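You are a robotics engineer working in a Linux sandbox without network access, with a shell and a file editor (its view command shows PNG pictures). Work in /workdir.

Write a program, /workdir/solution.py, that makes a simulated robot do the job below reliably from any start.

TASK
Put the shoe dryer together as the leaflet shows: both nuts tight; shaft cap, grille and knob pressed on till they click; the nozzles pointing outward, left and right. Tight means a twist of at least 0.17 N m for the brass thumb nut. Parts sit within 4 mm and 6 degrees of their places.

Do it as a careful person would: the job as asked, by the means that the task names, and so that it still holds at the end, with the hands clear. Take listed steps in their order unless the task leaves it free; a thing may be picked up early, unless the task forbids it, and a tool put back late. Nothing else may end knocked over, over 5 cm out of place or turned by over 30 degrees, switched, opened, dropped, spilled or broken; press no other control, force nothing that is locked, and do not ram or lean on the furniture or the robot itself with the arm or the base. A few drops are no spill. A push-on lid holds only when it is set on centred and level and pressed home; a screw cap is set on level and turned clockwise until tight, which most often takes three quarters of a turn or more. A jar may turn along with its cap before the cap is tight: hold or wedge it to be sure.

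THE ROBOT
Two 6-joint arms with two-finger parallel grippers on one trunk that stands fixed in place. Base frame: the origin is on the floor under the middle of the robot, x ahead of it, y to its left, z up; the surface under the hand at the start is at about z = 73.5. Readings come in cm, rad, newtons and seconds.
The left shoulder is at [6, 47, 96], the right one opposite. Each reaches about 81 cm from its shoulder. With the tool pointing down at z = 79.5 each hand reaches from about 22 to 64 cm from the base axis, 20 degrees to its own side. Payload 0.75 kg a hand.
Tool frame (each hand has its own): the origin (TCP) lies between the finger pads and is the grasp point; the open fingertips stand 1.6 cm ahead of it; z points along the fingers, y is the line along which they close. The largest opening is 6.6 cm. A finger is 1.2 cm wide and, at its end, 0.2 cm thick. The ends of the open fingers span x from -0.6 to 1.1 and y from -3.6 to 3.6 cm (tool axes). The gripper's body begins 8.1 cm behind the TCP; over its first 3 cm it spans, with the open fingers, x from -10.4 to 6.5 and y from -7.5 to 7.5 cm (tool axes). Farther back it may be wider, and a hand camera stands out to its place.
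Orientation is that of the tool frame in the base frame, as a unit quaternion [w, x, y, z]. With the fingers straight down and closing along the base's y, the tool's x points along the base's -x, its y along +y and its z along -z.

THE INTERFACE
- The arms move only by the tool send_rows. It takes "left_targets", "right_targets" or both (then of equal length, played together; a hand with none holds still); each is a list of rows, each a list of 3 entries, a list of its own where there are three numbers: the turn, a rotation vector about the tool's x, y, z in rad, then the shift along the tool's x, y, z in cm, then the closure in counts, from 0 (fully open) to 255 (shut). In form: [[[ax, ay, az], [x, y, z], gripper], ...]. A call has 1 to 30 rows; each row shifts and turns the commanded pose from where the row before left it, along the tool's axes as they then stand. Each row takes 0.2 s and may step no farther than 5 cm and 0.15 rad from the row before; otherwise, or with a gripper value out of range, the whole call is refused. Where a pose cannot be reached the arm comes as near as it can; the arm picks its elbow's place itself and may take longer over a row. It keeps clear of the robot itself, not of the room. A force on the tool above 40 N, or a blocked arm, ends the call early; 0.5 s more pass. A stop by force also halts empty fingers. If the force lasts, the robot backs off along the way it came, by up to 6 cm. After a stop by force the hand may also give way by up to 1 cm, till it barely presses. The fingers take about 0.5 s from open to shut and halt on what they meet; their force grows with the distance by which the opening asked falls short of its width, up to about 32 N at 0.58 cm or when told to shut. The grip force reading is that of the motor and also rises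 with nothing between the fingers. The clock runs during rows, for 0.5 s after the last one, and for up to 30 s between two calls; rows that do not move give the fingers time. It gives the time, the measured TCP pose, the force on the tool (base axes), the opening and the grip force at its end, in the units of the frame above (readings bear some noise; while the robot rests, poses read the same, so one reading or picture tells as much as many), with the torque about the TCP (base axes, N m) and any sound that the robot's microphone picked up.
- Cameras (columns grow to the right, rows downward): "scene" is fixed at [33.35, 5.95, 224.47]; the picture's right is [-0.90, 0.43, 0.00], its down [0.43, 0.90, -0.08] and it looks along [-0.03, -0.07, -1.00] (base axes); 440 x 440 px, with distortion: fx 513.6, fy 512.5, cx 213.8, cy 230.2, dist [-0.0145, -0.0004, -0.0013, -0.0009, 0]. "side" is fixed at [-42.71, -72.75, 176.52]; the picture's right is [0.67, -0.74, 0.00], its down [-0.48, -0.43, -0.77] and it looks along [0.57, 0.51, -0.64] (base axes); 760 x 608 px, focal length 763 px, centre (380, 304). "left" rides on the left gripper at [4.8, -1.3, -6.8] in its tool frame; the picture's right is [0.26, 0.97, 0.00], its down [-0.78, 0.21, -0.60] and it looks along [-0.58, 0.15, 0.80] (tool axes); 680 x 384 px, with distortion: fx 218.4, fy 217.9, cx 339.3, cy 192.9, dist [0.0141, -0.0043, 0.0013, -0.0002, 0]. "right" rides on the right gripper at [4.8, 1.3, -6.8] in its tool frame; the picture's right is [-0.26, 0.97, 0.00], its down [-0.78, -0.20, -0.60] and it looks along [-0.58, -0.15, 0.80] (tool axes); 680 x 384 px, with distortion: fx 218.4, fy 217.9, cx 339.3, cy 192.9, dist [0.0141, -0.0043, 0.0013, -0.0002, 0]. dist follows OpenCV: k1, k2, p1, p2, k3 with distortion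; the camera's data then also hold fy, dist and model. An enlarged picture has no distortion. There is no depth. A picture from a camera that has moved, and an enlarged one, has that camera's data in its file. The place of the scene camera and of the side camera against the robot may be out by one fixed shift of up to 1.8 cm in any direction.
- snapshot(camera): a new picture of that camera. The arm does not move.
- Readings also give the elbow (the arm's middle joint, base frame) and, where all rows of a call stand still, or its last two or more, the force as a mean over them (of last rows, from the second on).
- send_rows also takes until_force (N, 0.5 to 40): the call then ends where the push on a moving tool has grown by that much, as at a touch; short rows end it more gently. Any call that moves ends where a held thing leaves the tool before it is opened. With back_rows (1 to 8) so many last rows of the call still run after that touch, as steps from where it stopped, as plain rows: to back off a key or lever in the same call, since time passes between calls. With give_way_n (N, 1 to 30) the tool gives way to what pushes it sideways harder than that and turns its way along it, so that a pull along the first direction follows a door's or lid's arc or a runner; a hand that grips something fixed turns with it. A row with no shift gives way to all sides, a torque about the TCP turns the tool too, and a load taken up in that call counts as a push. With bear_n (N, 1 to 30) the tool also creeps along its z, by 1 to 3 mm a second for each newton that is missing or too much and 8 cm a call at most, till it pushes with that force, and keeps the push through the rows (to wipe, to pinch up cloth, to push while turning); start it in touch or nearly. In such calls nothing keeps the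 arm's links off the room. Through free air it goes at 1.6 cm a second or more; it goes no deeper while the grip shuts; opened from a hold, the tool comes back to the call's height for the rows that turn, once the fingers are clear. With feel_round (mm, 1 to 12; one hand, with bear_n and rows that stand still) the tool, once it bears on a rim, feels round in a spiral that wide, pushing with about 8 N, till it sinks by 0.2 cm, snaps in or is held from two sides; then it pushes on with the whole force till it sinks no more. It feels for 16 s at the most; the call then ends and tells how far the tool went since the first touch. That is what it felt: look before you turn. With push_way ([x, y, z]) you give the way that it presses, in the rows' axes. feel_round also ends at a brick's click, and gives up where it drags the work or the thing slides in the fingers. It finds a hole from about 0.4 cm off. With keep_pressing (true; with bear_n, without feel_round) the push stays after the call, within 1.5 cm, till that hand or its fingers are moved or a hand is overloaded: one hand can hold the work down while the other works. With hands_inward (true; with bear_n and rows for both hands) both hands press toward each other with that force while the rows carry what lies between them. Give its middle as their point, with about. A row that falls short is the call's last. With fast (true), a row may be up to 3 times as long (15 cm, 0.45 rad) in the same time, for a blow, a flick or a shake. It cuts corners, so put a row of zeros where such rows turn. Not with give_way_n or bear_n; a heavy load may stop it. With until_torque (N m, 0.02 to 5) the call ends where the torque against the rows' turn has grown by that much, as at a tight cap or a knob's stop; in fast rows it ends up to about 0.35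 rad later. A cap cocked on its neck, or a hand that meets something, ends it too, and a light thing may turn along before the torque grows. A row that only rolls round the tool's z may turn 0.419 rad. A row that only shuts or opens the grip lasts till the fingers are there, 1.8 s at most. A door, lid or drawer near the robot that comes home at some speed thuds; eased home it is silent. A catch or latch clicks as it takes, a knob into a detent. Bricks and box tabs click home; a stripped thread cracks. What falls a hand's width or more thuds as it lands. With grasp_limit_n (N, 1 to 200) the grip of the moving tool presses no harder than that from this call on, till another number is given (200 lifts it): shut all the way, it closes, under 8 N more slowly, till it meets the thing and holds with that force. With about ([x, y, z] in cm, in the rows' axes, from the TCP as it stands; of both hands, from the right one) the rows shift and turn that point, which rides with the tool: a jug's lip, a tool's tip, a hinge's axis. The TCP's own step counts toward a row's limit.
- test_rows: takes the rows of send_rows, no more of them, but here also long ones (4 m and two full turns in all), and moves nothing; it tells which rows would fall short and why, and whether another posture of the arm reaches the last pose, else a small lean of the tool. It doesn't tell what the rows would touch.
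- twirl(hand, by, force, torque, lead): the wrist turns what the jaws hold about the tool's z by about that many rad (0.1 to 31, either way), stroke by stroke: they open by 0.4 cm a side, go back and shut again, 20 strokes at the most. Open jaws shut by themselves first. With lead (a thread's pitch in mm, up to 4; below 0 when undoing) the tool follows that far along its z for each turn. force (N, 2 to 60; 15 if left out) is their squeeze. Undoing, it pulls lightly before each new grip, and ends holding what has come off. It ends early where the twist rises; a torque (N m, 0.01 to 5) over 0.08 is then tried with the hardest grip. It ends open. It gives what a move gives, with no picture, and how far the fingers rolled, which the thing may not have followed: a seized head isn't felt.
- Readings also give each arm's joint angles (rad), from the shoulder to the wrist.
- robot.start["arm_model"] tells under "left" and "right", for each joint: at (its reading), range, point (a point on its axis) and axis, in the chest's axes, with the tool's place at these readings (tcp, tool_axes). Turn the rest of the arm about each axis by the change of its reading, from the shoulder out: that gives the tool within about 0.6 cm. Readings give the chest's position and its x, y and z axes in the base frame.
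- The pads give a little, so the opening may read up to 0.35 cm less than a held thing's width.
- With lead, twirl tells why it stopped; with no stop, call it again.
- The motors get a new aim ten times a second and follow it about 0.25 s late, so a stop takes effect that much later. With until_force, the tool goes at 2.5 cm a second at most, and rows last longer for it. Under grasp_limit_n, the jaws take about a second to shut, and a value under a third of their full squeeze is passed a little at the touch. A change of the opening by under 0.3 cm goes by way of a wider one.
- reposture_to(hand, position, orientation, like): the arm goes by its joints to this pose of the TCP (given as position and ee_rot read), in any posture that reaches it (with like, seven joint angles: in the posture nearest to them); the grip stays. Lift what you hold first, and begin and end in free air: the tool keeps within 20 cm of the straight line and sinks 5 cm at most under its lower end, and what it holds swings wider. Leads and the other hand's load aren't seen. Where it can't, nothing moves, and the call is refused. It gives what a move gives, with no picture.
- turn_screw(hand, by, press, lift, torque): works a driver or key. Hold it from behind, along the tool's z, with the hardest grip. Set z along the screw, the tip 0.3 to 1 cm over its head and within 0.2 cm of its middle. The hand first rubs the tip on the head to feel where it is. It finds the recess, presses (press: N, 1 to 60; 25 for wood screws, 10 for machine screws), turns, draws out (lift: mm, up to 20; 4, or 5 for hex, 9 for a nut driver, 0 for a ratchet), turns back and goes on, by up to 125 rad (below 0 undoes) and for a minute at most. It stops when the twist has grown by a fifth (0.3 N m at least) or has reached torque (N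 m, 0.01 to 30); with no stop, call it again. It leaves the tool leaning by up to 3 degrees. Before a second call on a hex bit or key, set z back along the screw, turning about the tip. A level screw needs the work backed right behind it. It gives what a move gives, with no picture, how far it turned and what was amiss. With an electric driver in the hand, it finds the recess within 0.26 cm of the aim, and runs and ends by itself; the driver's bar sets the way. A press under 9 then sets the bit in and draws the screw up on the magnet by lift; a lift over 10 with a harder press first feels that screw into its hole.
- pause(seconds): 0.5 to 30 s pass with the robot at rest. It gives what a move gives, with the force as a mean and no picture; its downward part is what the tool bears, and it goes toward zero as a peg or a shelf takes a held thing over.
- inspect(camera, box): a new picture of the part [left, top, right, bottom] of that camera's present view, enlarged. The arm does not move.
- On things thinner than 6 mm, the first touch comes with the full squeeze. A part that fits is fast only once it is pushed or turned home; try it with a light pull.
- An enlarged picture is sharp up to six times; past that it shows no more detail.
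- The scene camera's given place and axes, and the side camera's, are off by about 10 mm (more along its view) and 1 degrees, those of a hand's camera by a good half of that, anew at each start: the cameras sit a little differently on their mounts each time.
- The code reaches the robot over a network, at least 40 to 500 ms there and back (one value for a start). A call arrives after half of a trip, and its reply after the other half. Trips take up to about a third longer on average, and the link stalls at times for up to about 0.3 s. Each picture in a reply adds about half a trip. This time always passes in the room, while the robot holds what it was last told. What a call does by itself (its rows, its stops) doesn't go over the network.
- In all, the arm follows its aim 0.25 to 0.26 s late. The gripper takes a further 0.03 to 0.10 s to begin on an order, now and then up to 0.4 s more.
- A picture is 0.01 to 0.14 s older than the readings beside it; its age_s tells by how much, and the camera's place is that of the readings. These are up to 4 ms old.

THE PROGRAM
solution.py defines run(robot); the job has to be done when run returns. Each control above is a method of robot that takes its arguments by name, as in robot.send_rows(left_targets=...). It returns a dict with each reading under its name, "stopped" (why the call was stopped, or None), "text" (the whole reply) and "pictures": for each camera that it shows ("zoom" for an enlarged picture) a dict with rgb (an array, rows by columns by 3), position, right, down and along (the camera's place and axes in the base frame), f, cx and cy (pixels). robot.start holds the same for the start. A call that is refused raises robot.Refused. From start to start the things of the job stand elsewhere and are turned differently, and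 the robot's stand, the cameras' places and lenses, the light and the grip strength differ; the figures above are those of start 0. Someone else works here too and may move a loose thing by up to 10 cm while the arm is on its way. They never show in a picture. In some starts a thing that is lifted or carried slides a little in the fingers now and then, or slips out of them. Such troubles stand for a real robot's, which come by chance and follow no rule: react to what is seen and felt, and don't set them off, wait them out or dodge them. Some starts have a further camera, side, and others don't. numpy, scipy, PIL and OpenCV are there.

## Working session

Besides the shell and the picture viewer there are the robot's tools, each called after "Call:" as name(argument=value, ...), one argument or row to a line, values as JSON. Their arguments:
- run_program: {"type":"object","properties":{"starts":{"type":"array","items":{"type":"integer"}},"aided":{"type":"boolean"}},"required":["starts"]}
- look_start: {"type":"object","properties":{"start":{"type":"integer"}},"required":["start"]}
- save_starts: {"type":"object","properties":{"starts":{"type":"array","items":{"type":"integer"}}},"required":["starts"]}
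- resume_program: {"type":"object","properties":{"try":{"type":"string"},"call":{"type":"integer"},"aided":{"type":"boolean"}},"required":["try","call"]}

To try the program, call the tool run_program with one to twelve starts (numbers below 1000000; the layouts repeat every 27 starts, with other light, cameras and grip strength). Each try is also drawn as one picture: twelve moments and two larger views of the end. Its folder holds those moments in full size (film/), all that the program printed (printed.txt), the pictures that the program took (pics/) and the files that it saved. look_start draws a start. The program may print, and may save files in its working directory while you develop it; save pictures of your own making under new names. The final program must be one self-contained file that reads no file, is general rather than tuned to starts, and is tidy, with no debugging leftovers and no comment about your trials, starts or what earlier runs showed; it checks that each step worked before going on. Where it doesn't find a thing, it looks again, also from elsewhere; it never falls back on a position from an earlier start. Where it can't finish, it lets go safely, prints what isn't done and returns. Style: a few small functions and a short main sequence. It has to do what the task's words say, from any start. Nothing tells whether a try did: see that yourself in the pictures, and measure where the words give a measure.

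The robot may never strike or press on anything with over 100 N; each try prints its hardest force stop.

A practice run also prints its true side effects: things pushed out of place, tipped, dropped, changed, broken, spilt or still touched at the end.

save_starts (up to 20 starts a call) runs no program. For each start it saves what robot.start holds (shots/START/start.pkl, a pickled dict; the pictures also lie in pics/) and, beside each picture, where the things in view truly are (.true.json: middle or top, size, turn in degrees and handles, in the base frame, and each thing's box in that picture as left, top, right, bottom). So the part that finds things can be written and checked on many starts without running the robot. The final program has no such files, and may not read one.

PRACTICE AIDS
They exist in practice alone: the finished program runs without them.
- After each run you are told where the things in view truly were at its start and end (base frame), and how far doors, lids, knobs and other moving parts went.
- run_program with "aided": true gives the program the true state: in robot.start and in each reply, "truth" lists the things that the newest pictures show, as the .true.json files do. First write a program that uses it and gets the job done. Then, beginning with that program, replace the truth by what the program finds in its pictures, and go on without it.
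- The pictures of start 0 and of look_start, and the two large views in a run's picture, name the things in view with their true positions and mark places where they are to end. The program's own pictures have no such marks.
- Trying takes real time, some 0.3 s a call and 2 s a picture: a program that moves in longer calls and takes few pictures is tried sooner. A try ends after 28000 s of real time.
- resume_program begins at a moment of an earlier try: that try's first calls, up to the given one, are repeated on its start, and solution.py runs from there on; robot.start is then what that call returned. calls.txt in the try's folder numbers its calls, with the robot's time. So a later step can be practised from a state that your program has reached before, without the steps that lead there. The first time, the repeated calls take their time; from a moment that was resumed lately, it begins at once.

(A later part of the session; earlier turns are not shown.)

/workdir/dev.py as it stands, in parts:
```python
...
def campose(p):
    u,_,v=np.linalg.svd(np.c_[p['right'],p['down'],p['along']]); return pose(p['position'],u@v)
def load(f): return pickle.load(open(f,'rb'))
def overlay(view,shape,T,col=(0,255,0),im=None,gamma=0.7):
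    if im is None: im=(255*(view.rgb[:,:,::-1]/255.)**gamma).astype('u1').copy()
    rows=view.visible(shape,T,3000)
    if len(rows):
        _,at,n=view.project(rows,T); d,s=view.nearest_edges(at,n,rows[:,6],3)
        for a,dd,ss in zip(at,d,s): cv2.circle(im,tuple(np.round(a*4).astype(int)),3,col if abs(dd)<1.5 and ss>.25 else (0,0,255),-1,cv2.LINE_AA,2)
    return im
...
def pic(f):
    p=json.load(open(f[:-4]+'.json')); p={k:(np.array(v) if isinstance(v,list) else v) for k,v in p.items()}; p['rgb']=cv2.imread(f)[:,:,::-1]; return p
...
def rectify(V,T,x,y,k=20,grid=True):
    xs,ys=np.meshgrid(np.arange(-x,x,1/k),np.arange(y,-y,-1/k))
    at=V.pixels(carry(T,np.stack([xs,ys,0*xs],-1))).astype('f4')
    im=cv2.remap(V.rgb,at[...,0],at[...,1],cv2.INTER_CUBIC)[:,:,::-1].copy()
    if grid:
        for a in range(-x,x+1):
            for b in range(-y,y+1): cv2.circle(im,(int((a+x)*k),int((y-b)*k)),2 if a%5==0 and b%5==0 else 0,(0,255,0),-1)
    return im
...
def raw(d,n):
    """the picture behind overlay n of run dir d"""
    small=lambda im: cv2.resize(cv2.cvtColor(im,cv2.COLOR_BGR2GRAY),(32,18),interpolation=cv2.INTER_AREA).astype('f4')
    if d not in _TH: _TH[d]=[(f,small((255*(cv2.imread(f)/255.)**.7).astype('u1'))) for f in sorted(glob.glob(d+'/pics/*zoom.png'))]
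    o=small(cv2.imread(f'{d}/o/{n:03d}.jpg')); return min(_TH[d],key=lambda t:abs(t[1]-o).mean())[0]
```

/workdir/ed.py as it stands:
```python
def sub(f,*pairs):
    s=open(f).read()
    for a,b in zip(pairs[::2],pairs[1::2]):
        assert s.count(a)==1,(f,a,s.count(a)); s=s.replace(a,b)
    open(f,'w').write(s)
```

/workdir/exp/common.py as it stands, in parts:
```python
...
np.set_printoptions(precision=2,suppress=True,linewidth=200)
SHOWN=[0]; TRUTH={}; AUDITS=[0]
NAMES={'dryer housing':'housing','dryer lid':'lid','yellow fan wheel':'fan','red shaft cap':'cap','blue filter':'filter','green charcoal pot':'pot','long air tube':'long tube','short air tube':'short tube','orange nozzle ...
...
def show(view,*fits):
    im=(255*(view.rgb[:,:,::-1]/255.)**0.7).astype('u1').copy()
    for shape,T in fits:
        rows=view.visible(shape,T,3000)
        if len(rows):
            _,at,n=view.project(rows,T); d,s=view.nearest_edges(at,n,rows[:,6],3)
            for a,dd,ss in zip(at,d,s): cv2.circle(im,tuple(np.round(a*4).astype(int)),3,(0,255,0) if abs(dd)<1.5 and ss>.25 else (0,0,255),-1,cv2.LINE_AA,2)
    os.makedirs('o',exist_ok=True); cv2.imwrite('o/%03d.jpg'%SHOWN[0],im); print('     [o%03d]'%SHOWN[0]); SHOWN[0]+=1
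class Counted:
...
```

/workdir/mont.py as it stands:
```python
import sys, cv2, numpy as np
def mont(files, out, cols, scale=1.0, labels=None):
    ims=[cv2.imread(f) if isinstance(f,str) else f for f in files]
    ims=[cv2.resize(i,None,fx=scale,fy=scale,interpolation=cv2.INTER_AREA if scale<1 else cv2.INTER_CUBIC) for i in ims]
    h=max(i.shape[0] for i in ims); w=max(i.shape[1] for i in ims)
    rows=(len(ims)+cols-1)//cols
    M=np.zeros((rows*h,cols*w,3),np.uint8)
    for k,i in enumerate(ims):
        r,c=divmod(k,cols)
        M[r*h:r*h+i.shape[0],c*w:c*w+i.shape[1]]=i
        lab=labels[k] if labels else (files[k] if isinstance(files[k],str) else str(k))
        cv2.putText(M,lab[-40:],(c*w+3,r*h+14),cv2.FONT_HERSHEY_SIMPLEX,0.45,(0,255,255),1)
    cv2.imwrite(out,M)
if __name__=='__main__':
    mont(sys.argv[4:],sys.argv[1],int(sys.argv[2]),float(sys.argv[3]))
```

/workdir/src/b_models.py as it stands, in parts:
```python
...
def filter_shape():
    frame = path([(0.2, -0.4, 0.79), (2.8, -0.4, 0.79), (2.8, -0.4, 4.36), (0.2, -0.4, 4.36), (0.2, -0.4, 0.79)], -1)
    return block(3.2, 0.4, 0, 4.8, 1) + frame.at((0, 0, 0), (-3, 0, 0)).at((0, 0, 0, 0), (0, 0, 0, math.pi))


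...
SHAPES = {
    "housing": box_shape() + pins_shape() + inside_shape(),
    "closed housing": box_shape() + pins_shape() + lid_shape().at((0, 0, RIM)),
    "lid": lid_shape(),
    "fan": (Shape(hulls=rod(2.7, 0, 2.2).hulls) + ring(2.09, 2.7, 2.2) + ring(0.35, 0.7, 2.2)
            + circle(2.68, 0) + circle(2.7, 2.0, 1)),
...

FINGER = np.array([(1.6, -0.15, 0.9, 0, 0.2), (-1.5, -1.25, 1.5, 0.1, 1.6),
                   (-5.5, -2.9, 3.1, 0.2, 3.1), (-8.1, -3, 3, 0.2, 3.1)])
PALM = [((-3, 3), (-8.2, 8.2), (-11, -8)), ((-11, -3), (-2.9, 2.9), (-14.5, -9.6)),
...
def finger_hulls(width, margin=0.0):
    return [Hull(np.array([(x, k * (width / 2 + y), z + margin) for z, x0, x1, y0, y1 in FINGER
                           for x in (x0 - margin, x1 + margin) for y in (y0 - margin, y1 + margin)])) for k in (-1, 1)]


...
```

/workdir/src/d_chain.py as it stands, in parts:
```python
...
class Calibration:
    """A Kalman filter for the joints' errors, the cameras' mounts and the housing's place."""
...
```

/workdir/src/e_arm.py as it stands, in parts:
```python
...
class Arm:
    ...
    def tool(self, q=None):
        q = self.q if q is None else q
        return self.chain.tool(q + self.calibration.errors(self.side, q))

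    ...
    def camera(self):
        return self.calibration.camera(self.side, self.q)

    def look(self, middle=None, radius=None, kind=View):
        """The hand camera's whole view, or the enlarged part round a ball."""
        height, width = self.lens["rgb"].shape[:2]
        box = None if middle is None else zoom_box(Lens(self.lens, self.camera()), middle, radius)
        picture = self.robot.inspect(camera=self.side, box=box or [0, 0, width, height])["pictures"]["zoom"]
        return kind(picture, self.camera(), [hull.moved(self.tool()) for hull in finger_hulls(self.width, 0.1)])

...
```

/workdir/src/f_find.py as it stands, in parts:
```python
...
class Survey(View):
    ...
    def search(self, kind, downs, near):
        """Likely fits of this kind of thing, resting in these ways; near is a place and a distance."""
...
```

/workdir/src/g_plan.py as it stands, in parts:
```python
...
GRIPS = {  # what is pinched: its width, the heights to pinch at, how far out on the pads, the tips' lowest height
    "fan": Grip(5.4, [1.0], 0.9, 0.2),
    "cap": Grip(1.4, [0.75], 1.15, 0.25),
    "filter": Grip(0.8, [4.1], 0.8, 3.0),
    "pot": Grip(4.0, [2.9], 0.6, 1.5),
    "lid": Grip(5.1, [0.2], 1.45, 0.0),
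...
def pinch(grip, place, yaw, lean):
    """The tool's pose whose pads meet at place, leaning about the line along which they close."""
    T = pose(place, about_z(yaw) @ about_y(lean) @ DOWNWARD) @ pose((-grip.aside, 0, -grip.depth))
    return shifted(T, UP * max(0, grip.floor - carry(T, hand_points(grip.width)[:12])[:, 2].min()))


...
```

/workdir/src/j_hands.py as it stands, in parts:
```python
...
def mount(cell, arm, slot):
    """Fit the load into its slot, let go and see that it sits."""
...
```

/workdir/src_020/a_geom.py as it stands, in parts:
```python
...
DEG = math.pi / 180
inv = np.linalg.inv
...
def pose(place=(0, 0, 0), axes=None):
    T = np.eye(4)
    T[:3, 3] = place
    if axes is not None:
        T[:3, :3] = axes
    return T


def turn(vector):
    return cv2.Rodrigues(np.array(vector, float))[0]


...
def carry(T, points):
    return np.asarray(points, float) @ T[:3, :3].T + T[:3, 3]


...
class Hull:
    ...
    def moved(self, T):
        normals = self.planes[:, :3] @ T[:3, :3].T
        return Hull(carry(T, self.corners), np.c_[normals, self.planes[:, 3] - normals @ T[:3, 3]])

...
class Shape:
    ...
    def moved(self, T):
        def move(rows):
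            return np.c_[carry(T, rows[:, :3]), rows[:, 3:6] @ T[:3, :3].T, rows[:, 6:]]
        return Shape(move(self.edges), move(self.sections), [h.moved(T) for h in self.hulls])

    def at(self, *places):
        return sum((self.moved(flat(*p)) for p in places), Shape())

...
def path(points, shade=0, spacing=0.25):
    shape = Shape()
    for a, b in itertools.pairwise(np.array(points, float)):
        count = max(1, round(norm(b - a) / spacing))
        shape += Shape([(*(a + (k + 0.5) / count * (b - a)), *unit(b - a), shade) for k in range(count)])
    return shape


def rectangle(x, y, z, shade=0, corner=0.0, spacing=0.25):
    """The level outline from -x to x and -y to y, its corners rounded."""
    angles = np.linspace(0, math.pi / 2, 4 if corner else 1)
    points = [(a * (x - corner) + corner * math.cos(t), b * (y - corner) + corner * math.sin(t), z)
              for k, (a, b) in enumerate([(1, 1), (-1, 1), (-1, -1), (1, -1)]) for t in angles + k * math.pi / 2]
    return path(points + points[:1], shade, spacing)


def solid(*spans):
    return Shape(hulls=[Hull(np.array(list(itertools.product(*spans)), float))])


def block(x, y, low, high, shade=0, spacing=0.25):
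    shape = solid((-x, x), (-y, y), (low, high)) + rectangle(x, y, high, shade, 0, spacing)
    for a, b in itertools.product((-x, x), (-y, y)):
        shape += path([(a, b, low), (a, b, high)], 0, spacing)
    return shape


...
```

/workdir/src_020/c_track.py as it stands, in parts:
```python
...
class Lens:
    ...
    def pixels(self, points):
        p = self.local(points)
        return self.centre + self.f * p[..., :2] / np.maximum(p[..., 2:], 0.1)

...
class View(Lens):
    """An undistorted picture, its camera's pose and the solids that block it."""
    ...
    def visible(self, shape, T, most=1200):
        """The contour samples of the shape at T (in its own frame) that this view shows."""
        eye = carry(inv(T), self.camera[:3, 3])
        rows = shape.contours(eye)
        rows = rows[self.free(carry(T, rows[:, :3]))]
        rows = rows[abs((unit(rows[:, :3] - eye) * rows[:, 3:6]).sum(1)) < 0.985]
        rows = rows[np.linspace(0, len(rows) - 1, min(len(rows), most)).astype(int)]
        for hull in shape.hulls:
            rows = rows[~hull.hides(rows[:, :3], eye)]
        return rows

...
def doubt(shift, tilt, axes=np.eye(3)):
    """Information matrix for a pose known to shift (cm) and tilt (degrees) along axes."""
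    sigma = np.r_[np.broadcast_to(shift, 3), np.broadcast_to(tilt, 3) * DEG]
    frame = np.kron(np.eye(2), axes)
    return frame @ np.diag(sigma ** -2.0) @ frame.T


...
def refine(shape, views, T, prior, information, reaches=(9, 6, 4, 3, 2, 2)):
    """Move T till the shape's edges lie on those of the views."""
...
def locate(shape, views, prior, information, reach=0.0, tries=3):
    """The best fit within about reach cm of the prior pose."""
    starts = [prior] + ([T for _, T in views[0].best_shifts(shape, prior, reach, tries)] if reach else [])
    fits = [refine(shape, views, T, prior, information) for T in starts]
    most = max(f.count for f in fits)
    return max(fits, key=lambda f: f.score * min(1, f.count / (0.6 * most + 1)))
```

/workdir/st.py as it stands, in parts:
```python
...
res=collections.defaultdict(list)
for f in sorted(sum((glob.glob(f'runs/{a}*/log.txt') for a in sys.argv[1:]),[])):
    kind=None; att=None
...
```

View /workdir/v/a.png

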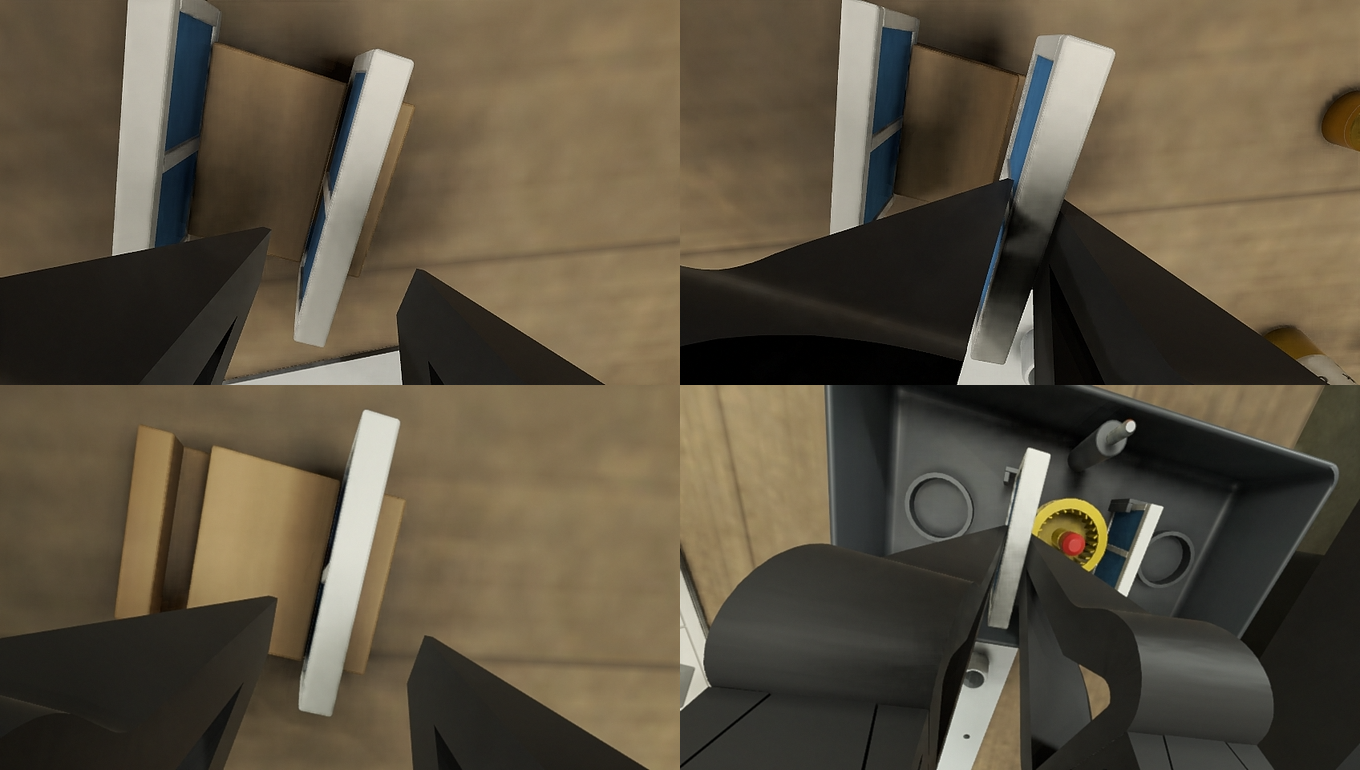

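```bash
cd /workdir && rm -f v/a.png; cat > t30.py <<'E'
from dev import *
def box(e=0.025,sp=.08):
    x,y=3.2-e,.4-e
    s=solid((-3.2+e,3.2-e),(-y,y),(e,4.8-e))+rectangle(x,y,4.8-e,0,0,sp)+rectangle(x,y,e,0,0,sp)
    for a,b in itertools.product((-x,x),(-y,y)): s+=path([(a,b,0),(a,b,4.8)],0,sp)
    return s
def by_corners(p,px):
    K=np.array([[p['f'],0,p['cx']],[0,p['f'],p['cy']],[0,0,1]])
    P=np.array([q for q,_ in px],float); U=np.array([u for _,u in px],float)
    ok,r,t=cv2.solvePnP(P,U,K,None,flags=cv2.SOLVEPNP_SQPNP); return campose(p)@pose(t.ravel(),turn(r.ravel()))
if __name__=='__main__':
    p=pic('runs/022_start47/pics/197_zoom.png'); V=View(p,campose(p)); ims=[]; out=[]
    held=[((3.2,.4,4.8),(382,35)),((3.2,-.4,4.8),(436,48)),((-3.2,.4,4.8),(291,356)),((-3.2,-.4,4.8),(326,364)),((3.2,.4,0),(355,37))]
    T=by_corners(p,held); print(carry(inv(T),V.eye))
    N=T@pose((0,-0,0)); 
    f=refine(box(),[V],T,T,doubt(.3,3),(4,3,2,2,2)); print(f.score,carry(inv(f.T),V.eye),f.spread)
    im=overlay(V,box(),f.T)
    p2=pic('runs/022_start47/pics/190_zoom.png'); V2=View(p2,campose(p2))
    T2=by_corners(p2,[((3.2,.4,4.8),(371,48)),((3.2,-.4,4.8),(415,58)),((-3.2,.4,4.8),(294,342)),((-3.2,-.4,4.8),(324,348)),((3.2,.4,1.8),(354,56))])
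    f2=refine(box(),[V2],T2,T2,doubt(.3,3),(4,3,2,2,2)); print(f2.score,carry(inv(f2.T),V2.eye),f2.spread)
    im2=overlay(V2,box(),f2.T)
    best=max((locate(box(),[V2],f2.T@pose((0,y,0)),doubt(.3,2),1) for y in (3.5,4,4.5,5)),key=lambda f:f.score); print(best.score,carry(inv(best.T),V2.eye),inv(f2.T)@best.T)
    im2=overlay(V2,box(),best.T,im=im2)
    face=lambda T,y: T@pose((0,y,2.4),turn((math.pi/2,0,0)))
    r=[rectify(V,face(f.T,.4),4,3,56),rectify(V2,face(f2.T,.4),4,3,56),rectify(V2,face(best.T,-.4),4,3,56)]
    a=np.hstack([im,im2]); b=np.hstack(r); b=np.pad(b,((0,0),(0,a.shape[1]-b.shape[1]),(0,0)))
    cv2.imwrite('v/a.png',np.vstack([a,b]))
E
python t30.py
```

```text
[ 2.85  1.29 11.26]
0.5914557864387082 [ 3.16  1.21 10.8 ] [0.01 0.01 0.02 0.   0.   0.  ]
0.5763934465243413 [ 2.9   1.52 14.8 ] [0.03 0.01 0.05 0.01 0.01 0.  ]
0.5697539594838289 [ 2.89 -2.73 14.91] [[ 1.    0.02 -0.01  0.18]
 [-0.02  1.   -0.    4.36]
 [ 0.01  0.    1.   -0.12]
 [ 0.    0.    0.    1.  ]]
```

View /workdir/v/a.png

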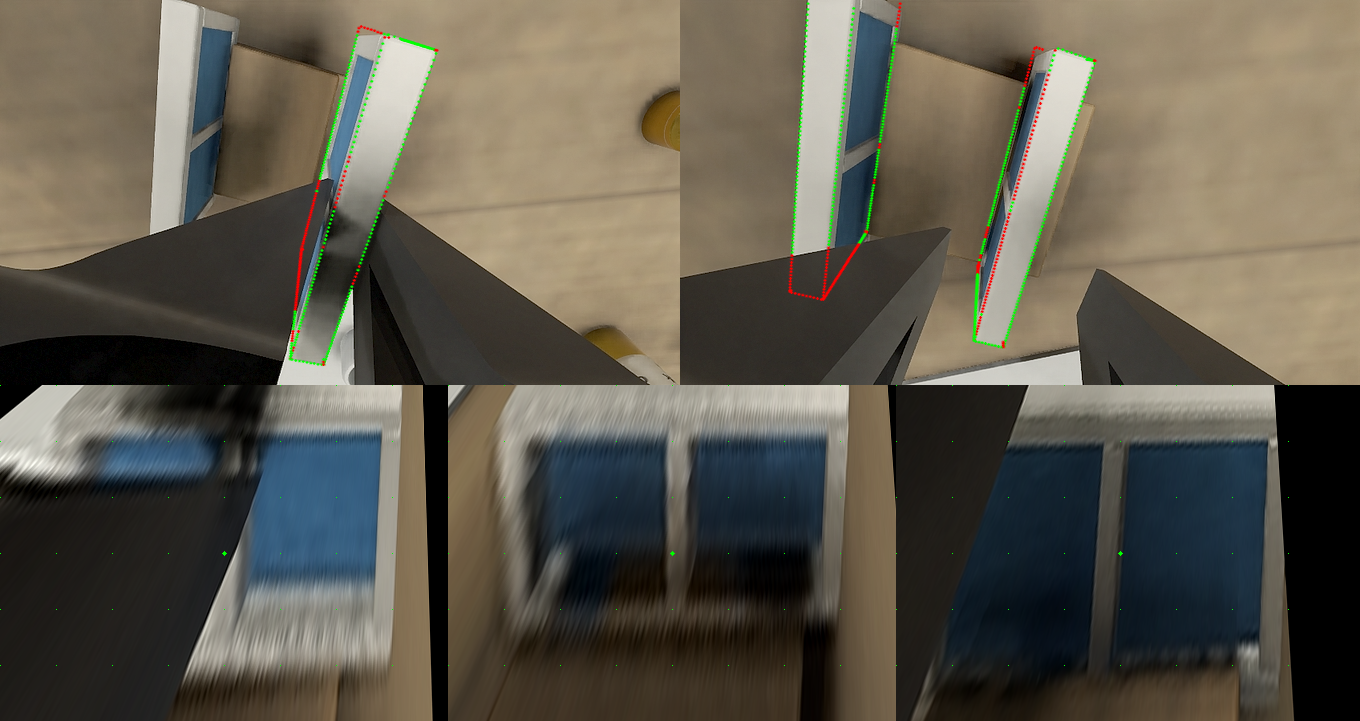

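```bash
cd /workdir && cp -r src src_022 && python - <<'E'
from ed import sub
sub('src/b_models.py',
'''    frame = path([(0.2, -0.4, 0.79), (2.8, -0.4, 0.79), (2.8, -0.4, 4.36), (0.2, -0.4, 4.36), (0.2, -0.4, 0.79)], -1)
    return block(3.2, 0.4, 0, 4.8, 1) + frame.at((0, 0, 0), (-3, 0, 0)).at((0, 0, 0, 0), (0, 0, 0, math.pi))
''','''    window = (path([(2.8, -0.38, 0.4), (2.8, -0.38, 4.38), (0.2, -0.38, 4.38), (0.2, -0.38, 0.4)], -1, 0.2)
              + path([(0.2, -0.27, 0.4), (2.8, -0.27, 0.4)], -1))
    half = (window.at((0, 0, 0), (-3, 0, 0)) + path([(-3.17, -0.38, 4.77), (3.17, -0.38, 4.77)], 1)
            + path([(3.18, -0.3, 4.78), (3.18, 0.3, 4.78)], 1, 0.06) + path([(3.18, -0.3, 0.02), (3.18, 0.3, 0.02)], 0, 0.06)
            + path([(3.18, -0.38, 4.7), (3.18, -0.38, 0.02), (-3.18, -0.38, 0.02), (-3.18, -0.38, 4.7)]))
    return half.at((0, 0, 0, 0), (0, 0, 0, math.pi)) + solid((-3.2, 3.2), (-0.3, 0.3), (0, 4.8))
''',
'''(-1.5, -1.25, 1.5, 0.1, 1.6),
                   (-5.5, -2.9, 3.1, 0.2, 3.1), (-8.1, -3, 3, 0.2, 3.1)])''','''(-1.5, -1.25, 1.5, 0.3, 1.6),
                   (-5.5, -2.9, 3.1, 0.7, 3.1), (-8.1, -3, 3, 0.9, 3.1)])''')
sub('src/c_track.py','< 0.985]','< 0.996]')
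sub('src/e_arm.py','''        return kind(picture, self.camera(), [hull.moved(self.tool()) for hull in finger_hulls(self.width, 0.1)])''',
'''        fingers = finger_hulls(self.width + 0.3 * bool(self.load), 0.1)
        return kind(picture, self.camera(), [hull.moved(self.tool()) for hull in fingers])''')
sub('exp/common.py',"print('     [o%03d]'%SHOWN[0])","print('     [o%03d] c%d'%(SHOWN[0],CALLS[0]))","SHOWN=[0];","SHOWN=[0]; CALLS=[0];","s.n+=1;","s.n+=1; CALLS[0]=s.n;")
E
rm -f v/a.png; cat > t31.py <<'E'
from dev import *
import re
def holds(d,kind):
    on=False; L=open(d+'/log.txt').read().splitlines(); k=0
    for i,l in enumerate(L):
        if l.startswith('MOVE'): on=l.startswith('MOVE '+kind); side='left' if ' left ' in l else 'right'; k+=1
        if on and l.startswith('  hold'): yield k,side,float(l.split()[3]),int(re.search(r'o(\d+)',L[i+1])[1])
if __name__=='__main__':
  sh=SHAPES['filter']; ims=[]
  for s in sys.argv[1:]:
    d=f'runs/022_start{s}'; st=pickle.load(__import__('gzip').open(d+'/st_survey.pkl')); cal=Calibration(st['start']); cal.state=st['cal'][0]; last=None
    for k,side,w,n in holds(d,'filter'):
        p=pic(raw(d,n)); V=View(p,cal.mount(side),finger_hulls(w+.3,.1))
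        if last is None or last[0]!=k:
            starts=[inv(pinch(GRIPS['filter'],(0,0,4.1),0,a*DEG)) for a in range(-40,41,4)]
            fs=[locate(sh,[V],T,doubt((.4,.15,.3),(2,5,3)),.6) for T in starts]; f=max(fs,key=lambda f:f.score*min(1,f.count/100))
        else: f=locate(sh,[V],last[1],doubt((.4,.15,.3),(2,5,3)),.3)
        last=k,f.T; R=f.T[:3,:3]
        print(s,k,n,side,f'{f.score:.2f}',f.count,'bottom',f.T[:3,3],'roll/tilt/yaw',np.array([math.asin(R[1,2]),math.asin(R[0,2]),math.asin(R[1,0])])/DEG,'sd',f.spread[3:]/DEG)
        im=overlay(V,sh,f.T); c=V.pixels(carry(f.T,(0,0,4.8))).astype(int); x0=np.clip(c[0]-110,0,460); im=im[:,x0:x0+220].copy(); cv2.putText(im,f'{s}:{n}',(2,16),0,.5,(0,255,255),1); ims.append(im)
  ims=ims[:21]
  while len(ims)%7: ims.append(ims[0]*0)
  cv2.imwrite('v/a.png',np.vstack([np.hstack(ims[i:i+7]) for i in range(0,len(ims),7)]))
E
python t31.py 31 53 35 27
```

```text
31 5 77 left 0.39 280 bottom [-0.64  0.05  4.73] roll/tilt/yaw [-1.12  7.07 -0.27] sd [0.22 0.24 0.2 ]
31 5 79 left 0.48 278 bottom [-0.61  0.03  4.51] roll/tilt/yaw [-0.71  7.1  -0.05] sd [0.25 0.29 0.21]
31 5 81 left 0.47 275 bottom [-0.63  0.02  4.61] roll/tilt/yaw [-0.62  7.07 -0.31] sd [0.25 0.27 0.22]
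31 5 83 left 0.50 298 bottom [-0.66  0.12  4.31] roll/tilt/yaw [-2.08  8.11 -0.21] sd [0.21 0.23 0.15]
31 6 90 left 0.44 257 bottom [-1.16  0.05  4.34] roll/tilt/yaw [-0.31 25.66  0.98] sd [0.19 1.7  0.21]
31 6 92 left 0.53 264 bottom [-1.04  0.    4.4 ] roll/tilt/yaw [-0.18 23.45  0.02] sd [0.21 1.75 0.21]
31 6 94 left 0.53 270 bottom [-0.95  0.01  4.42] roll/tilt/yaw [-0.19 21.99  0.12] sd [0.2  1.46 0.2 ]
31 6 96 left 0.56 262 bottom [-1.04  0.02  4.37] roll/tilt/yaw [-0.35 23.52  0.27] sd [0.16 1.35 0.16]
53 4 35 left 0.70 178 bottom [ 1.27 -0.01  4.47] roll/tilt/yaw [ -0.23 -13.89   0.82] sd [0.22 0.34 0.25]
53 4 37 left 0.74 176 bottom [ 1.27 -0.02  4.44] roll/tilt/yaw [ -0.21 -13.72   0.37] sd [0.27 0.42 0.31]
53 4 39 left 0.73 175 bottom [ 1.29 -0.03  4.42] roll/tilt/yaw [ -0.23 -13.84   0.34] sd [0.26 0.54 0.34]
53 4 41 left 0.56 178 bottom [ 1.27 -0.03  4.41] roll/tilt/yaw [ -0.13 -13.23   0.27] sd [0.27 0.7  0.38]
53 5 47 left 0.62 143 bottom [-0.99  0.07  4.28] roll/tilt/yaw [-0.81 22.05  0.25] sd [0.34 0.49 0.37]
53 5 49 left 0.67 141 bottom [-0.94  0.    4.07] roll/tilt/yaw [-0.52 22.05  0.24] sd [0.35 0.51 0.36]
53 5 51 left 0.65 141 bottom [-0.91 -0.01  4.02] roll/tilt/yaw [-0.6  21.87  0.24] sd [0.32 0.64 0.35]
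53 5 53 left 0.55 139 bottom [-1.06 -0.02  3.84] roll/tilt/yaw [-0.74 24.5  -0.42] sd [0.32 0.62 0.34]
35 4 35 left 0.42 212 bottom [-0.37 -0.07  4.81] roll/tilt/yaw [-0.52 10.53 -0.5 ] sd [0.26 0.24 0.29]
35 4 37 left 0.46 233 bottom [-0.54  0.07  4.32] roll/tilt/yaw [-1.94 13.43  0.73] sd [0.3  2.41 0.29]
35 4 39 left 0.48 266 bottom [-1.02  0.11  4.43] roll/tilt/yaw [-1.55 19.41  1.05] sd [0.24 0.92 0.21]
35 4 41 left 0.46 272 bottom [-1.37  0.06  4.33] roll/tilt/yaw [-1.21 24.7   0.18] sd [0.2  1.35 0.18]
35 5 46 left 0.52 267 bottom [ 0.49 -0.    4.85] roll/tilt/yaw [-0.91  0.44 -0.45] sd [0.19 0.25 0.2 ]
35 5 48 left 0.53 263 bottom [ 0.49 -0.04  4.85] roll/tilt/yaw [-0.53  0.36 -0.5 ] sd [0.23 0.29 0.24]
35 5 50 left 0.51 267 bottom [ 0.49 -0.03  4.85] roll/tilt/yaw [-0.38  0.33 -0.21] sd [0.22 0.26 0.25]
35 5 52 left 0.47 264 bottom [0.42 0.01 4.89] roll/tilt/yaw [-1.    1.1  -0.47] sd [0.22 0.25 0.22]
27 4 44 left 0.60 177 bottom [ 0.23 -0.08  4.96] roll/tilt/yaw [ 1.09  0.63 -0.22] sd [0.26 0.24 0.34]
27 4 46 left 0.65 176 bottom [ 0.23 -0.04  4.91] roll/tilt/yaw [ 0.5   0.57 -0.12] sd [0.31 0.29 0.38]
27 4 48 left 0.63 176 bottom [ 0.25 -0.04  4.87] roll/tilt/yaw [ 0.37  0.46 -0.06] sd [0.3  0.29 0.37]
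27 4 50 left 0.55 172 bottom [ 0.21 -0.06  4.75] roll/tilt/yaw [ 0.34  1.43 -0.57] sd [0.29 0.23 0.33]
27 5 55 right 0.54 220 bottom [ 0.54 -0.02  4.93] roll/tilt/yaw [ 0.75 -3.07 -0.4 ] sd [0.19 0.43 0.23]
27 5 57 right 0.52 226 bottom [ 0.48 -0.01  4.99] roll/tilt/yaw [ 0.24 -2.57 -0.22] sd [0.27 0.31 0.32]
27 5 59 right 0.53 224 bottom [ 0.5  -0.    4.96] roll/tilt/yaw [ 0.22 -2.76 -0.37] sd [0.24 0.37 0.27]
27 5 61 right 0.49 225 bottom [ 0.47 -0.04  4.95] roll/tilt/yaw [ 0.83 -2.27 -0.41] sd [0.21 0.22 0.24]
27 6 66 left 0.59 187 bottom [ 0.49 -0.05  4.85] roll/tilt/yaw [ 0.72  0.29 -0.19] sd [0.24 0.24 0.31]
27 6 68 left 0.64 185 bottom [ 0.49 -0.03  4.76] roll/tilt/yaw [ 0.36  0.27 -0.01] sd [0.3  0.27 0.36]
27 6 70 left 0.64 185 bottom [ 0.5  -0.03  4.74] roll/tilt/yaw [ 0.27  0.21 -0.  ] sd [0.29 0.27 0.34]
27 6 72 left 0.57 184 bottom [ 0.48 -0.06  4.61] roll/tilt/yaw [ 0.46  0.96 -0.65] sd [0.27 0.22 0.3 ]
```

View /workdir/v/a.png

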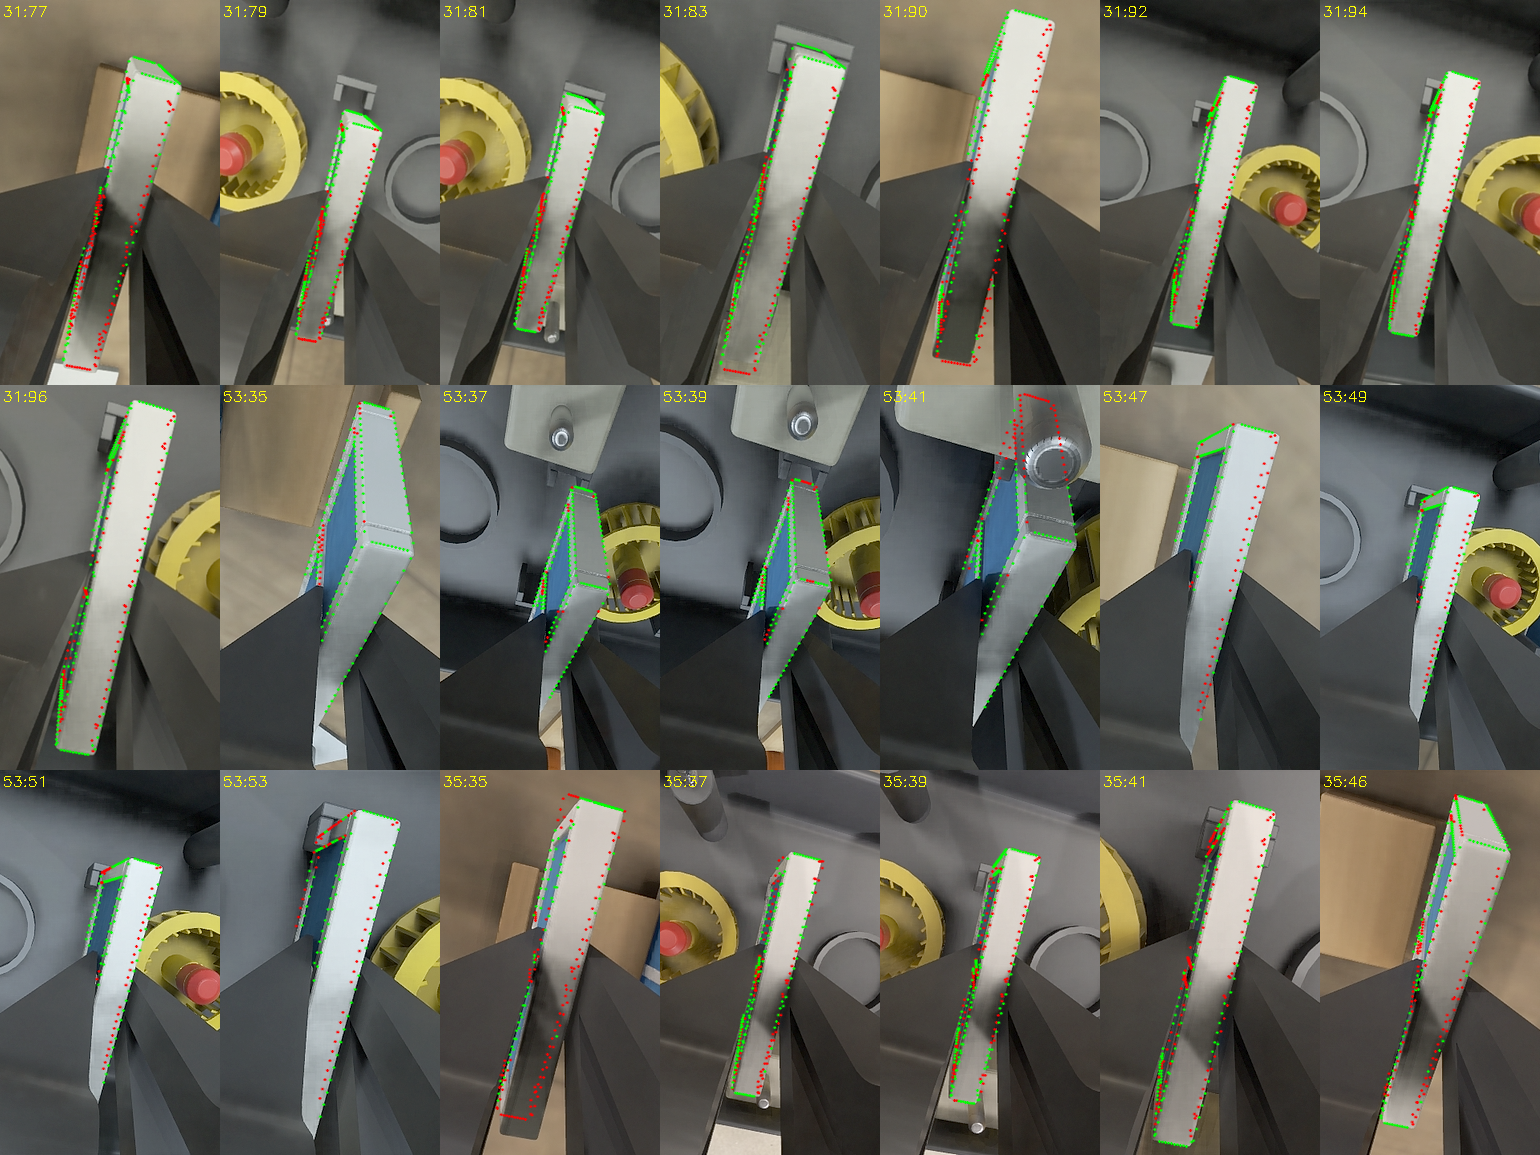

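```bash
cd /workdir && python - <<'E'
from ed import sub
sub('src/b_models.py',
'''    return half.at((0, 0, 0, 0), (0, 0, 0, math.pi)) + solid((-3.2, 3.2), (-0.3, 0.3), (0, 4.8))
''','''    half += solid((2.8, 3.2), (-0.4, 0.4), (0, 4.8))
    return (half.at((0, 0, 0, 0), (0, 0, 0, math.pi)) + solid((-3.2, 3.2), (-0.28, 0.28), (0, 4.8))
            + solid((-3.2, 3.2), (-0.4, 0.4), (4.38, 4.8)))
''')
E
rm -f v/a.png; python t31.py 31 53 35 27 47 | cut -c1-120
```

```text
31 5 77 left 0.45 230 bottom [-0.64  0.05  4.78] roll/tilt/yaw [-1.19  7.08 -0.49] sd [0.23 0.25 0.21]
31 5 79 left 0.53 233 bottom [-0.62  0.02  4.56] roll/tilt/yaw [-0.7   7.08 -0.24] sd [0.26 0.29 0.25]
31 5 81 left 0.55 234 bottom [-0.63  0.02  4.61] roll/tilt/yaw [-0.64  7.07 -0.32] sd [0.25 0.27 0.22]
31 5 83 left 0.58 231 bottom [-0.68  0.    4.46] roll/tilt/yaw [-0.32  8.1  -0.17] sd [0.24 0.25 0.17]
31 6 90 left 0.50 220 bottom [-1.09  0.06  4.46] roll/tilt/yaw [-0.35 24.21  0.98] sd [0.2  1.63 0.22]
31 6 92 left 0.63 220 bottom [-1.01  0.    4.41] roll/tilt/yaw [-0.2  22.99  0.03] sd [0.21 1.73 0.21]
31 6 94 left 0.62 228 bottom [-0.94  0.01  4.42] roll/tilt/yaw [-0.2  21.81  0.09] sd [0.2  1.46 0.2 ]
31 6 96 left 0.66 221 bottom [-1.04  0.02  4.37] roll/tilt/yaw [-0.35 23.5   0.29] sd [0.16 1.36 0.16]
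53 4 35 left 0.71 172 bottom [ 1.27 -0.01  4.47] roll/tilt/yaw [ -0.23 -13.9    0.82] sd [0.22 0.35 0.26]
53 4 37 left 0.75 174 bottom [ 1.27 -0.02  4.44] roll/tilt/yaw [ -0.21 -13.72   0.37] sd [0.27 0.42 0.31]
53 4 39 left 0.74 173 bottom [ 1.29 -0.03  4.42] roll/tilt/yaw [ -0.23 -13.83   0.34] sd [0.26 0.54 0.34]
53 4 41 left 0.56 176 bottom [ 1.27 -0.03  4.41] roll/tilt/yaw [ -0.14 -13.23   0.27] sd [0.27 0.7  0.38]
53 5 47 left 0.76 116 bottom [-0.98  0.07  4.27] roll/tilt/yaw [-0.83 21.97  0.23] sd [0.33 0.48 0.37]
53 5 49 left 0.82 115 bottom [-0.94  0.    4.07] roll/tilt/yaw [-0.53 22.04  0.23] sd [0.35 0.51 0.36]
53 5 51 left 0.79 115 bottom [-0.91 -0.01  4.01] roll/tilt/yaw [-0.6  21.86  0.23] sd [0.32 0.64 0.35]
53 5 53 left 0.68 113 bottom [-0.95 -0.02  3.92] roll/tilt/yaw [-0.7  22.65  0.05] sd [0.29 0.59 0.32]
35 4 35 left 0.54 181 bottom [-1.19 -0.09  4.36] roll/tilt/yaw [-0.2  21.91 -1.09] sd [0.25 0.66 0.3 ]
35 4 37 left 0.64 197 bottom [-1.24 -0.04  4.45] roll/tilt/yaw [ 0.16 22.36  0.11] sd [0.25 0.79 0.23]
35 4 39 left 0.57 206 bottom [-1.26 -0.03  4.45] roll/tilt/yaw [ 0.16 22.52  0.55] sd [0.23 0.83 0.24]
35 4 41 left 0.55 212 bottom [-1.46  0.04  4.31] roll/tilt/yaw [-1.06 26.07 -0.51] sd [0.21 1.4  0.17]
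35 5 46 left 0.59 233 bottom [ 0.49 -0.    4.85] roll/tilt/yaw [-0.91  0.46 -0.46] sd [0.19 0.25 0.2 ]
35 5 48 left 0.61 229 bottom [ 0.49 -0.04  4.85] roll/tilt/yaw [-0.53  0.36 -0.5 ] sd [0.23 0.29 0.24]
35 5 50 left 0.58 231 bottom [ 0.49 -0.03  4.85] roll/tilt/yaw [-0.38  0.33 -0.24] sd [0.22 0.26 0.25]
35 5 52 left 0.54 228 bottom [0.42 0.01 4.89] roll/tilt/yaw [-1.04  1.09 -0.54] sd [0.22 0.25 0.22]
27 4 44 left 0.66 158 bottom [ 0.23 -0.08  4.96] roll/tilt/yaw [ 1.09  0.64 -0.22] sd [0.26 0.24 0.34]
27 4 46 left 0.73 157 bottom [ 0.23 -0.04  4.91] roll/tilt/yaw [ 0.5   0.57 -0.12] sd [0.31 0.29 0.38]
27 4 48 left 0.71 157 bottom [ 0.25 -0.04  4.87] roll/tilt/yaw [ 0.37  0.46 -0.05] sd [0.3  0.29 0.37]
27 4 50 left 0.62 154 bottom [ 0.21 -0.06  4.75] roll/tilt/yaw [ 0.34  1.43 -0.57] sd [0.29 0.23 0.33]
27 5 55 right 0.63 186 bottom [ 0.62 -0.02  4.86] roll/tilt/yaw [ 0.84 -3.73 -0.57] sd [0.19 0.28 0.2 ]
27 5 57 right 0.61 189 bottom [ 0.48 -0.01  4.98] roll/tilt/yaw [ 0.27 -2.58 -0.19] sd [0.28 0.31 0.33]
27 5 59 right 0.62 189 bottom [ 0.5  -0.    4.96] roll/tilt/yaw [ 0.23 -2.76 -0.34] sd [0.24 0.37 0.27]
27 5 61 right 0.55 189 bottom [ 0.47 -0.04  4.95] roll/tilt/yaw [ 0.85 -2.27 -0.38] sd [0.22 0.22 0.25]
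27 6 66 left 0.65 167 bottom [ 0.49 -0.05  4.84] roll/tilt/yaw [ 0.72  0.3  -0.18] sd [0.24 0.25 0.32]
27 6 68 left 0.72 165 bottom [ 0.49 -0.03  4.76] roll/tilt/yaw [ 0.36  0.27 -0.01] sd [0.3  0.27 0.36]
27 6 70 left 0.72 165 bottom [ 0.5  -0.03  4.74] roll/tilt/yaw [ 0.27  0.21 -0.  ] sd [0.29 0.27 0.34]
27 6 72 left 0.64 164 bottom [ 0.48 -0.06  4.61] roll/tilt/yaw [ 0.46  0.96 -0.65] sd [0.27 0.22 0.3 ]
47 5 40 left 0.55 191 bottom [ 0.04 -0.06  4.67] roll/tilt/yaw [ 0.66  7.18 -0.  ] sd [0.2  0.32 0.27]
47 5 42 left 0.58 188 bottom [ 0.04 -0.04  4.69] roll/tilt/yaw [ 0.41  7.15 -0.  ] sd [0.25 0.42 0.31]
47 5 44 left 0.62 185 bottom [ 0.05 -0.04  4.67] roll/tilt/yaw [0.24 7.02 0.08] sd [0.22 0.51 0.28]
47 5 46 left 0.42 202 bottom [-0.17  0.03  4.41] roll/tilt/yaw [-0.88  6.85 -0.85] sd [0.21 0.3  0.31]
47 6 55 right 0.36 227 bottom [-1.51  0.03  4.74] roll/tilt/yaw [-0.29 21.8   0.16] sd [0.24 3.84 0.19]
47 6 57 right 0.40 218 bottom [-1.88  0.1   4.61] roll/tilt/yaw [-0.86 21.22 -1.19] sd [0.37 4.13 0.29]
47 6 59 right 0.41 205 bottom [-1.83  0.1   4.4 ] roll/tilt/yaw [ 0.09 21.9  -0.61] sd [0.33 3.93 0.25]
47 6 61 right 0.34 219 bottom [-1.99  0.09  4.38] roll/tilt/yaw [-0.68 20.66 -0.47] sd [0.27 4.23 0.18]
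47 7 68 right 0.60 201 bottom [-0.01  0.11  5.24] roll/tilt/yaw [-0.81  7.82 -0.31] sd [0.18 1.71 0.18]
47 7 70 right 0.54 204 bottom [-0.1   0.07  5.27] roll/tilt/yaw [-0.54  8.97 -0.26] sd [0.3  2.28 0.24]
47 7 72 right 0.59 203 bottom [-0.07  0.09  5.29] roll/tilt/yaw [-0.49  8.64  0.11] sd [0.29 2.26 0.24]
47 7 74 right 0.57 225 bottom [-0.35  0.11  5.07] roll/tilt/yaw [-0.74 12.5  -0.37] sd [0.18 1.98 0.14]
47 9 90 left 0.54 219 bottom [ 0.29 -0.06  4.79] roll/tilt/yaw [ 0.33  0.31 -0.46] sd [0.22 0.26 0.23]
47 9 91 left 0.58 224 bottom [ 0.29 -0.02  4.69] roll/tilt/yaw [-0.06  0.41 -0.01] sd [0.28 0.21 0.21]
47 10 95 left 0.54 179 bottom [-0.1  -0.04  4.88] roll/tilt/yaw [0.23 7.91 0.16] sd [0.27 0.46 0.25]
47 10 96 left 0.56 180 bottom [-0.09 -0.03  4.87] roll/tilt/yaw [0.15 7.82 0.09] sd [0.27 0.45 0.26]
47 11 100 left 0.56 175 bottom [-0.14 -0.03  4.73] roll/tilt/yaw [ 0.02  7.55 -0.04] sd [0.25 0.46 0.26]
47 11 101 left 0.57 173 bottom [-0.16 -0.01  4.84] roll/tilt/yaw [-0.08  7.66 -0.05] sd [0.27 0.49 0.27]
47 12 105 left 0.57 168 bottom [-0.11 -0.04  4.57] roll/tilt/yaw [-0.03  7.74  0.11] sd [0.23 0.49 0.25]
47 12 106 left 0.56 167 bottom [-0.09 -0.03  4.6 ] roll/tilt/yaw [-0.13  7.51  0.14] sd [0.25 0.52 0.26]
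47 13 111 left 0.57 175 bottom [-0.23 -0.06  4.56] roll/tilt/yaw [ 0.34  9.   -0.38] sd [0.27 0.44 0.26]
47 13 112 left 0.53 163 bottom [-0.18  0.07  4.45] roll/tilt/yaw [-1.48  8.46 -0.18] sd [0.26 1.   0.3 ]
47 14 116 left 0.57 168 bottom [-0.29 -0.04  4.76] roll/tilt/yaw [ 0.2   8.84 -0.54] sd [0.28 0.46 0.29]
47 14 117 left 0.52 162 bottom [-0.25  0.04  4.75] roll/tilt/yaw [-0.96  8.3  -0.4 ] sd [0.38 0.76 0.29]
47 15 121 left 0.54 181 bottom [ 0.02 -0.04  4.66] roll/tilt/yaw [0.41 7.48 0.09] sd [0.36 0.35 0.27]
47 15 122 left 0.56 177 bottom [ 0.03 -0.03  4.56] roll/tilt/yaw [ 0.13  7.38 -0.  ] sd [0.27 0.37 0.26]
47 16 126 left 0.57 162 bottom [0.02 0.02 4.51] roll/tilt/yaw [-1.    8.2  -0.17] sd [0.22 0.62 0.23]
47 16 127 left 0.58 147 bottom [0.02 0.01 4.32] roll/tilt/yaw [-1.44  8.32 -0.11] sd [0.23 0.84 0.3 ]
47 17 131 left 0.54 186 bottom [0.08 0.03 4.68] roll/tilt/yaw [-0.97  5.49  0.88] sd [0.25 0.22 0.24]
47 17 132 left 0.58 188 bottom [0.08 0.04 4.61] roll/tilt/yaw [-1.09  5.51  0.95] sd [0.24 0.22 0.21]
47 18 136 left 0.57 144 bottom [-0.33  0.01  4.86] roll/tilt/yaw [-0.51  8.69 -0.21] sd [0.26 0.68 0.37]
47 18 137 left 0.55 149 bottom [-0.32  0.02  4.86] roll/tilt/yaw [-0.54  8.61 -0.05] sd [0.27 0.68 0.37]
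47 19 142 left 0.56 180 bottom [-0.17 -0.03  4.66] roll/tilt/yaw [ 0.16  8.18 -0.08] sd [0.26 0.39 0.26]
47 19 143 left 0.57 182 bottom [-0.17 -0.02  4.69] roll/tilt/yaw [ 0.1   8.12 -0.16] sd [0.28 0.38 0.28]
47 20 147 left 0.55 189 bottom [0.06 0.07 4.78] roll/tilt/yaw [-1.68  5.49  0.3 ] sd [0.24 0.22 0.23]
47 20 148 left 0.56 192 bottom [0.06 0.07 4.77] roll/tilt/yaw [-1.61  5.46  0.35] sd [0.24 0.22 0.21]
47 21 152 left 0.54 166 bottom [-0.08  0.04  4.66] roll/tilt/yaw [-0.87  8.13 -0.07] sd [0.27 0.68 0.27]
47 21 153 left 0.53 166 bottom [-0.07  0.04  4.65] roll/tilt/yaw [-0.87  7.97 -0.11] sd [0.26 0.69 0.28]
47 22 157 left 0.57 165 bottom [-0.19 -0.04  4.6 ] roll/tilt/yaw [-0.25  8.59 -0.12] sd [0.23 0.57 0.24]
47 22 158 left 0.58 163 bottom [-0.19 -0.03  4.59] roll/tilt/yaw [-0.36  8.55 -0.08] sd [0.24 0.56 0.24]
47 23 162 left 0.53 198 bottom [-0.01  0.    4.7 ] roll/tilt/yaw [-0.59  5.96  1.04] sd [0.24 0.24 0.21]
47 23 163 left 0.55 198 bottom [-0.01  0.01  4.71] roll/tilt/yaw [-0.67  5.94  0.93] sd [0.25 0.23 0.2 ]
47 24 167 left 0.55 183 bottom [-0.04 -0.04  4.7 ] roll/tilt/yaw [0.29 7.45 0.04] sd [0.31 0.37 0.27]
47 24 168 left 0.56 181 bottom [-0.04 -0.03  4.67] roll/tilt/yaw [0.12 7.46 0.03] sd [0.28 0.37 0.26]
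```

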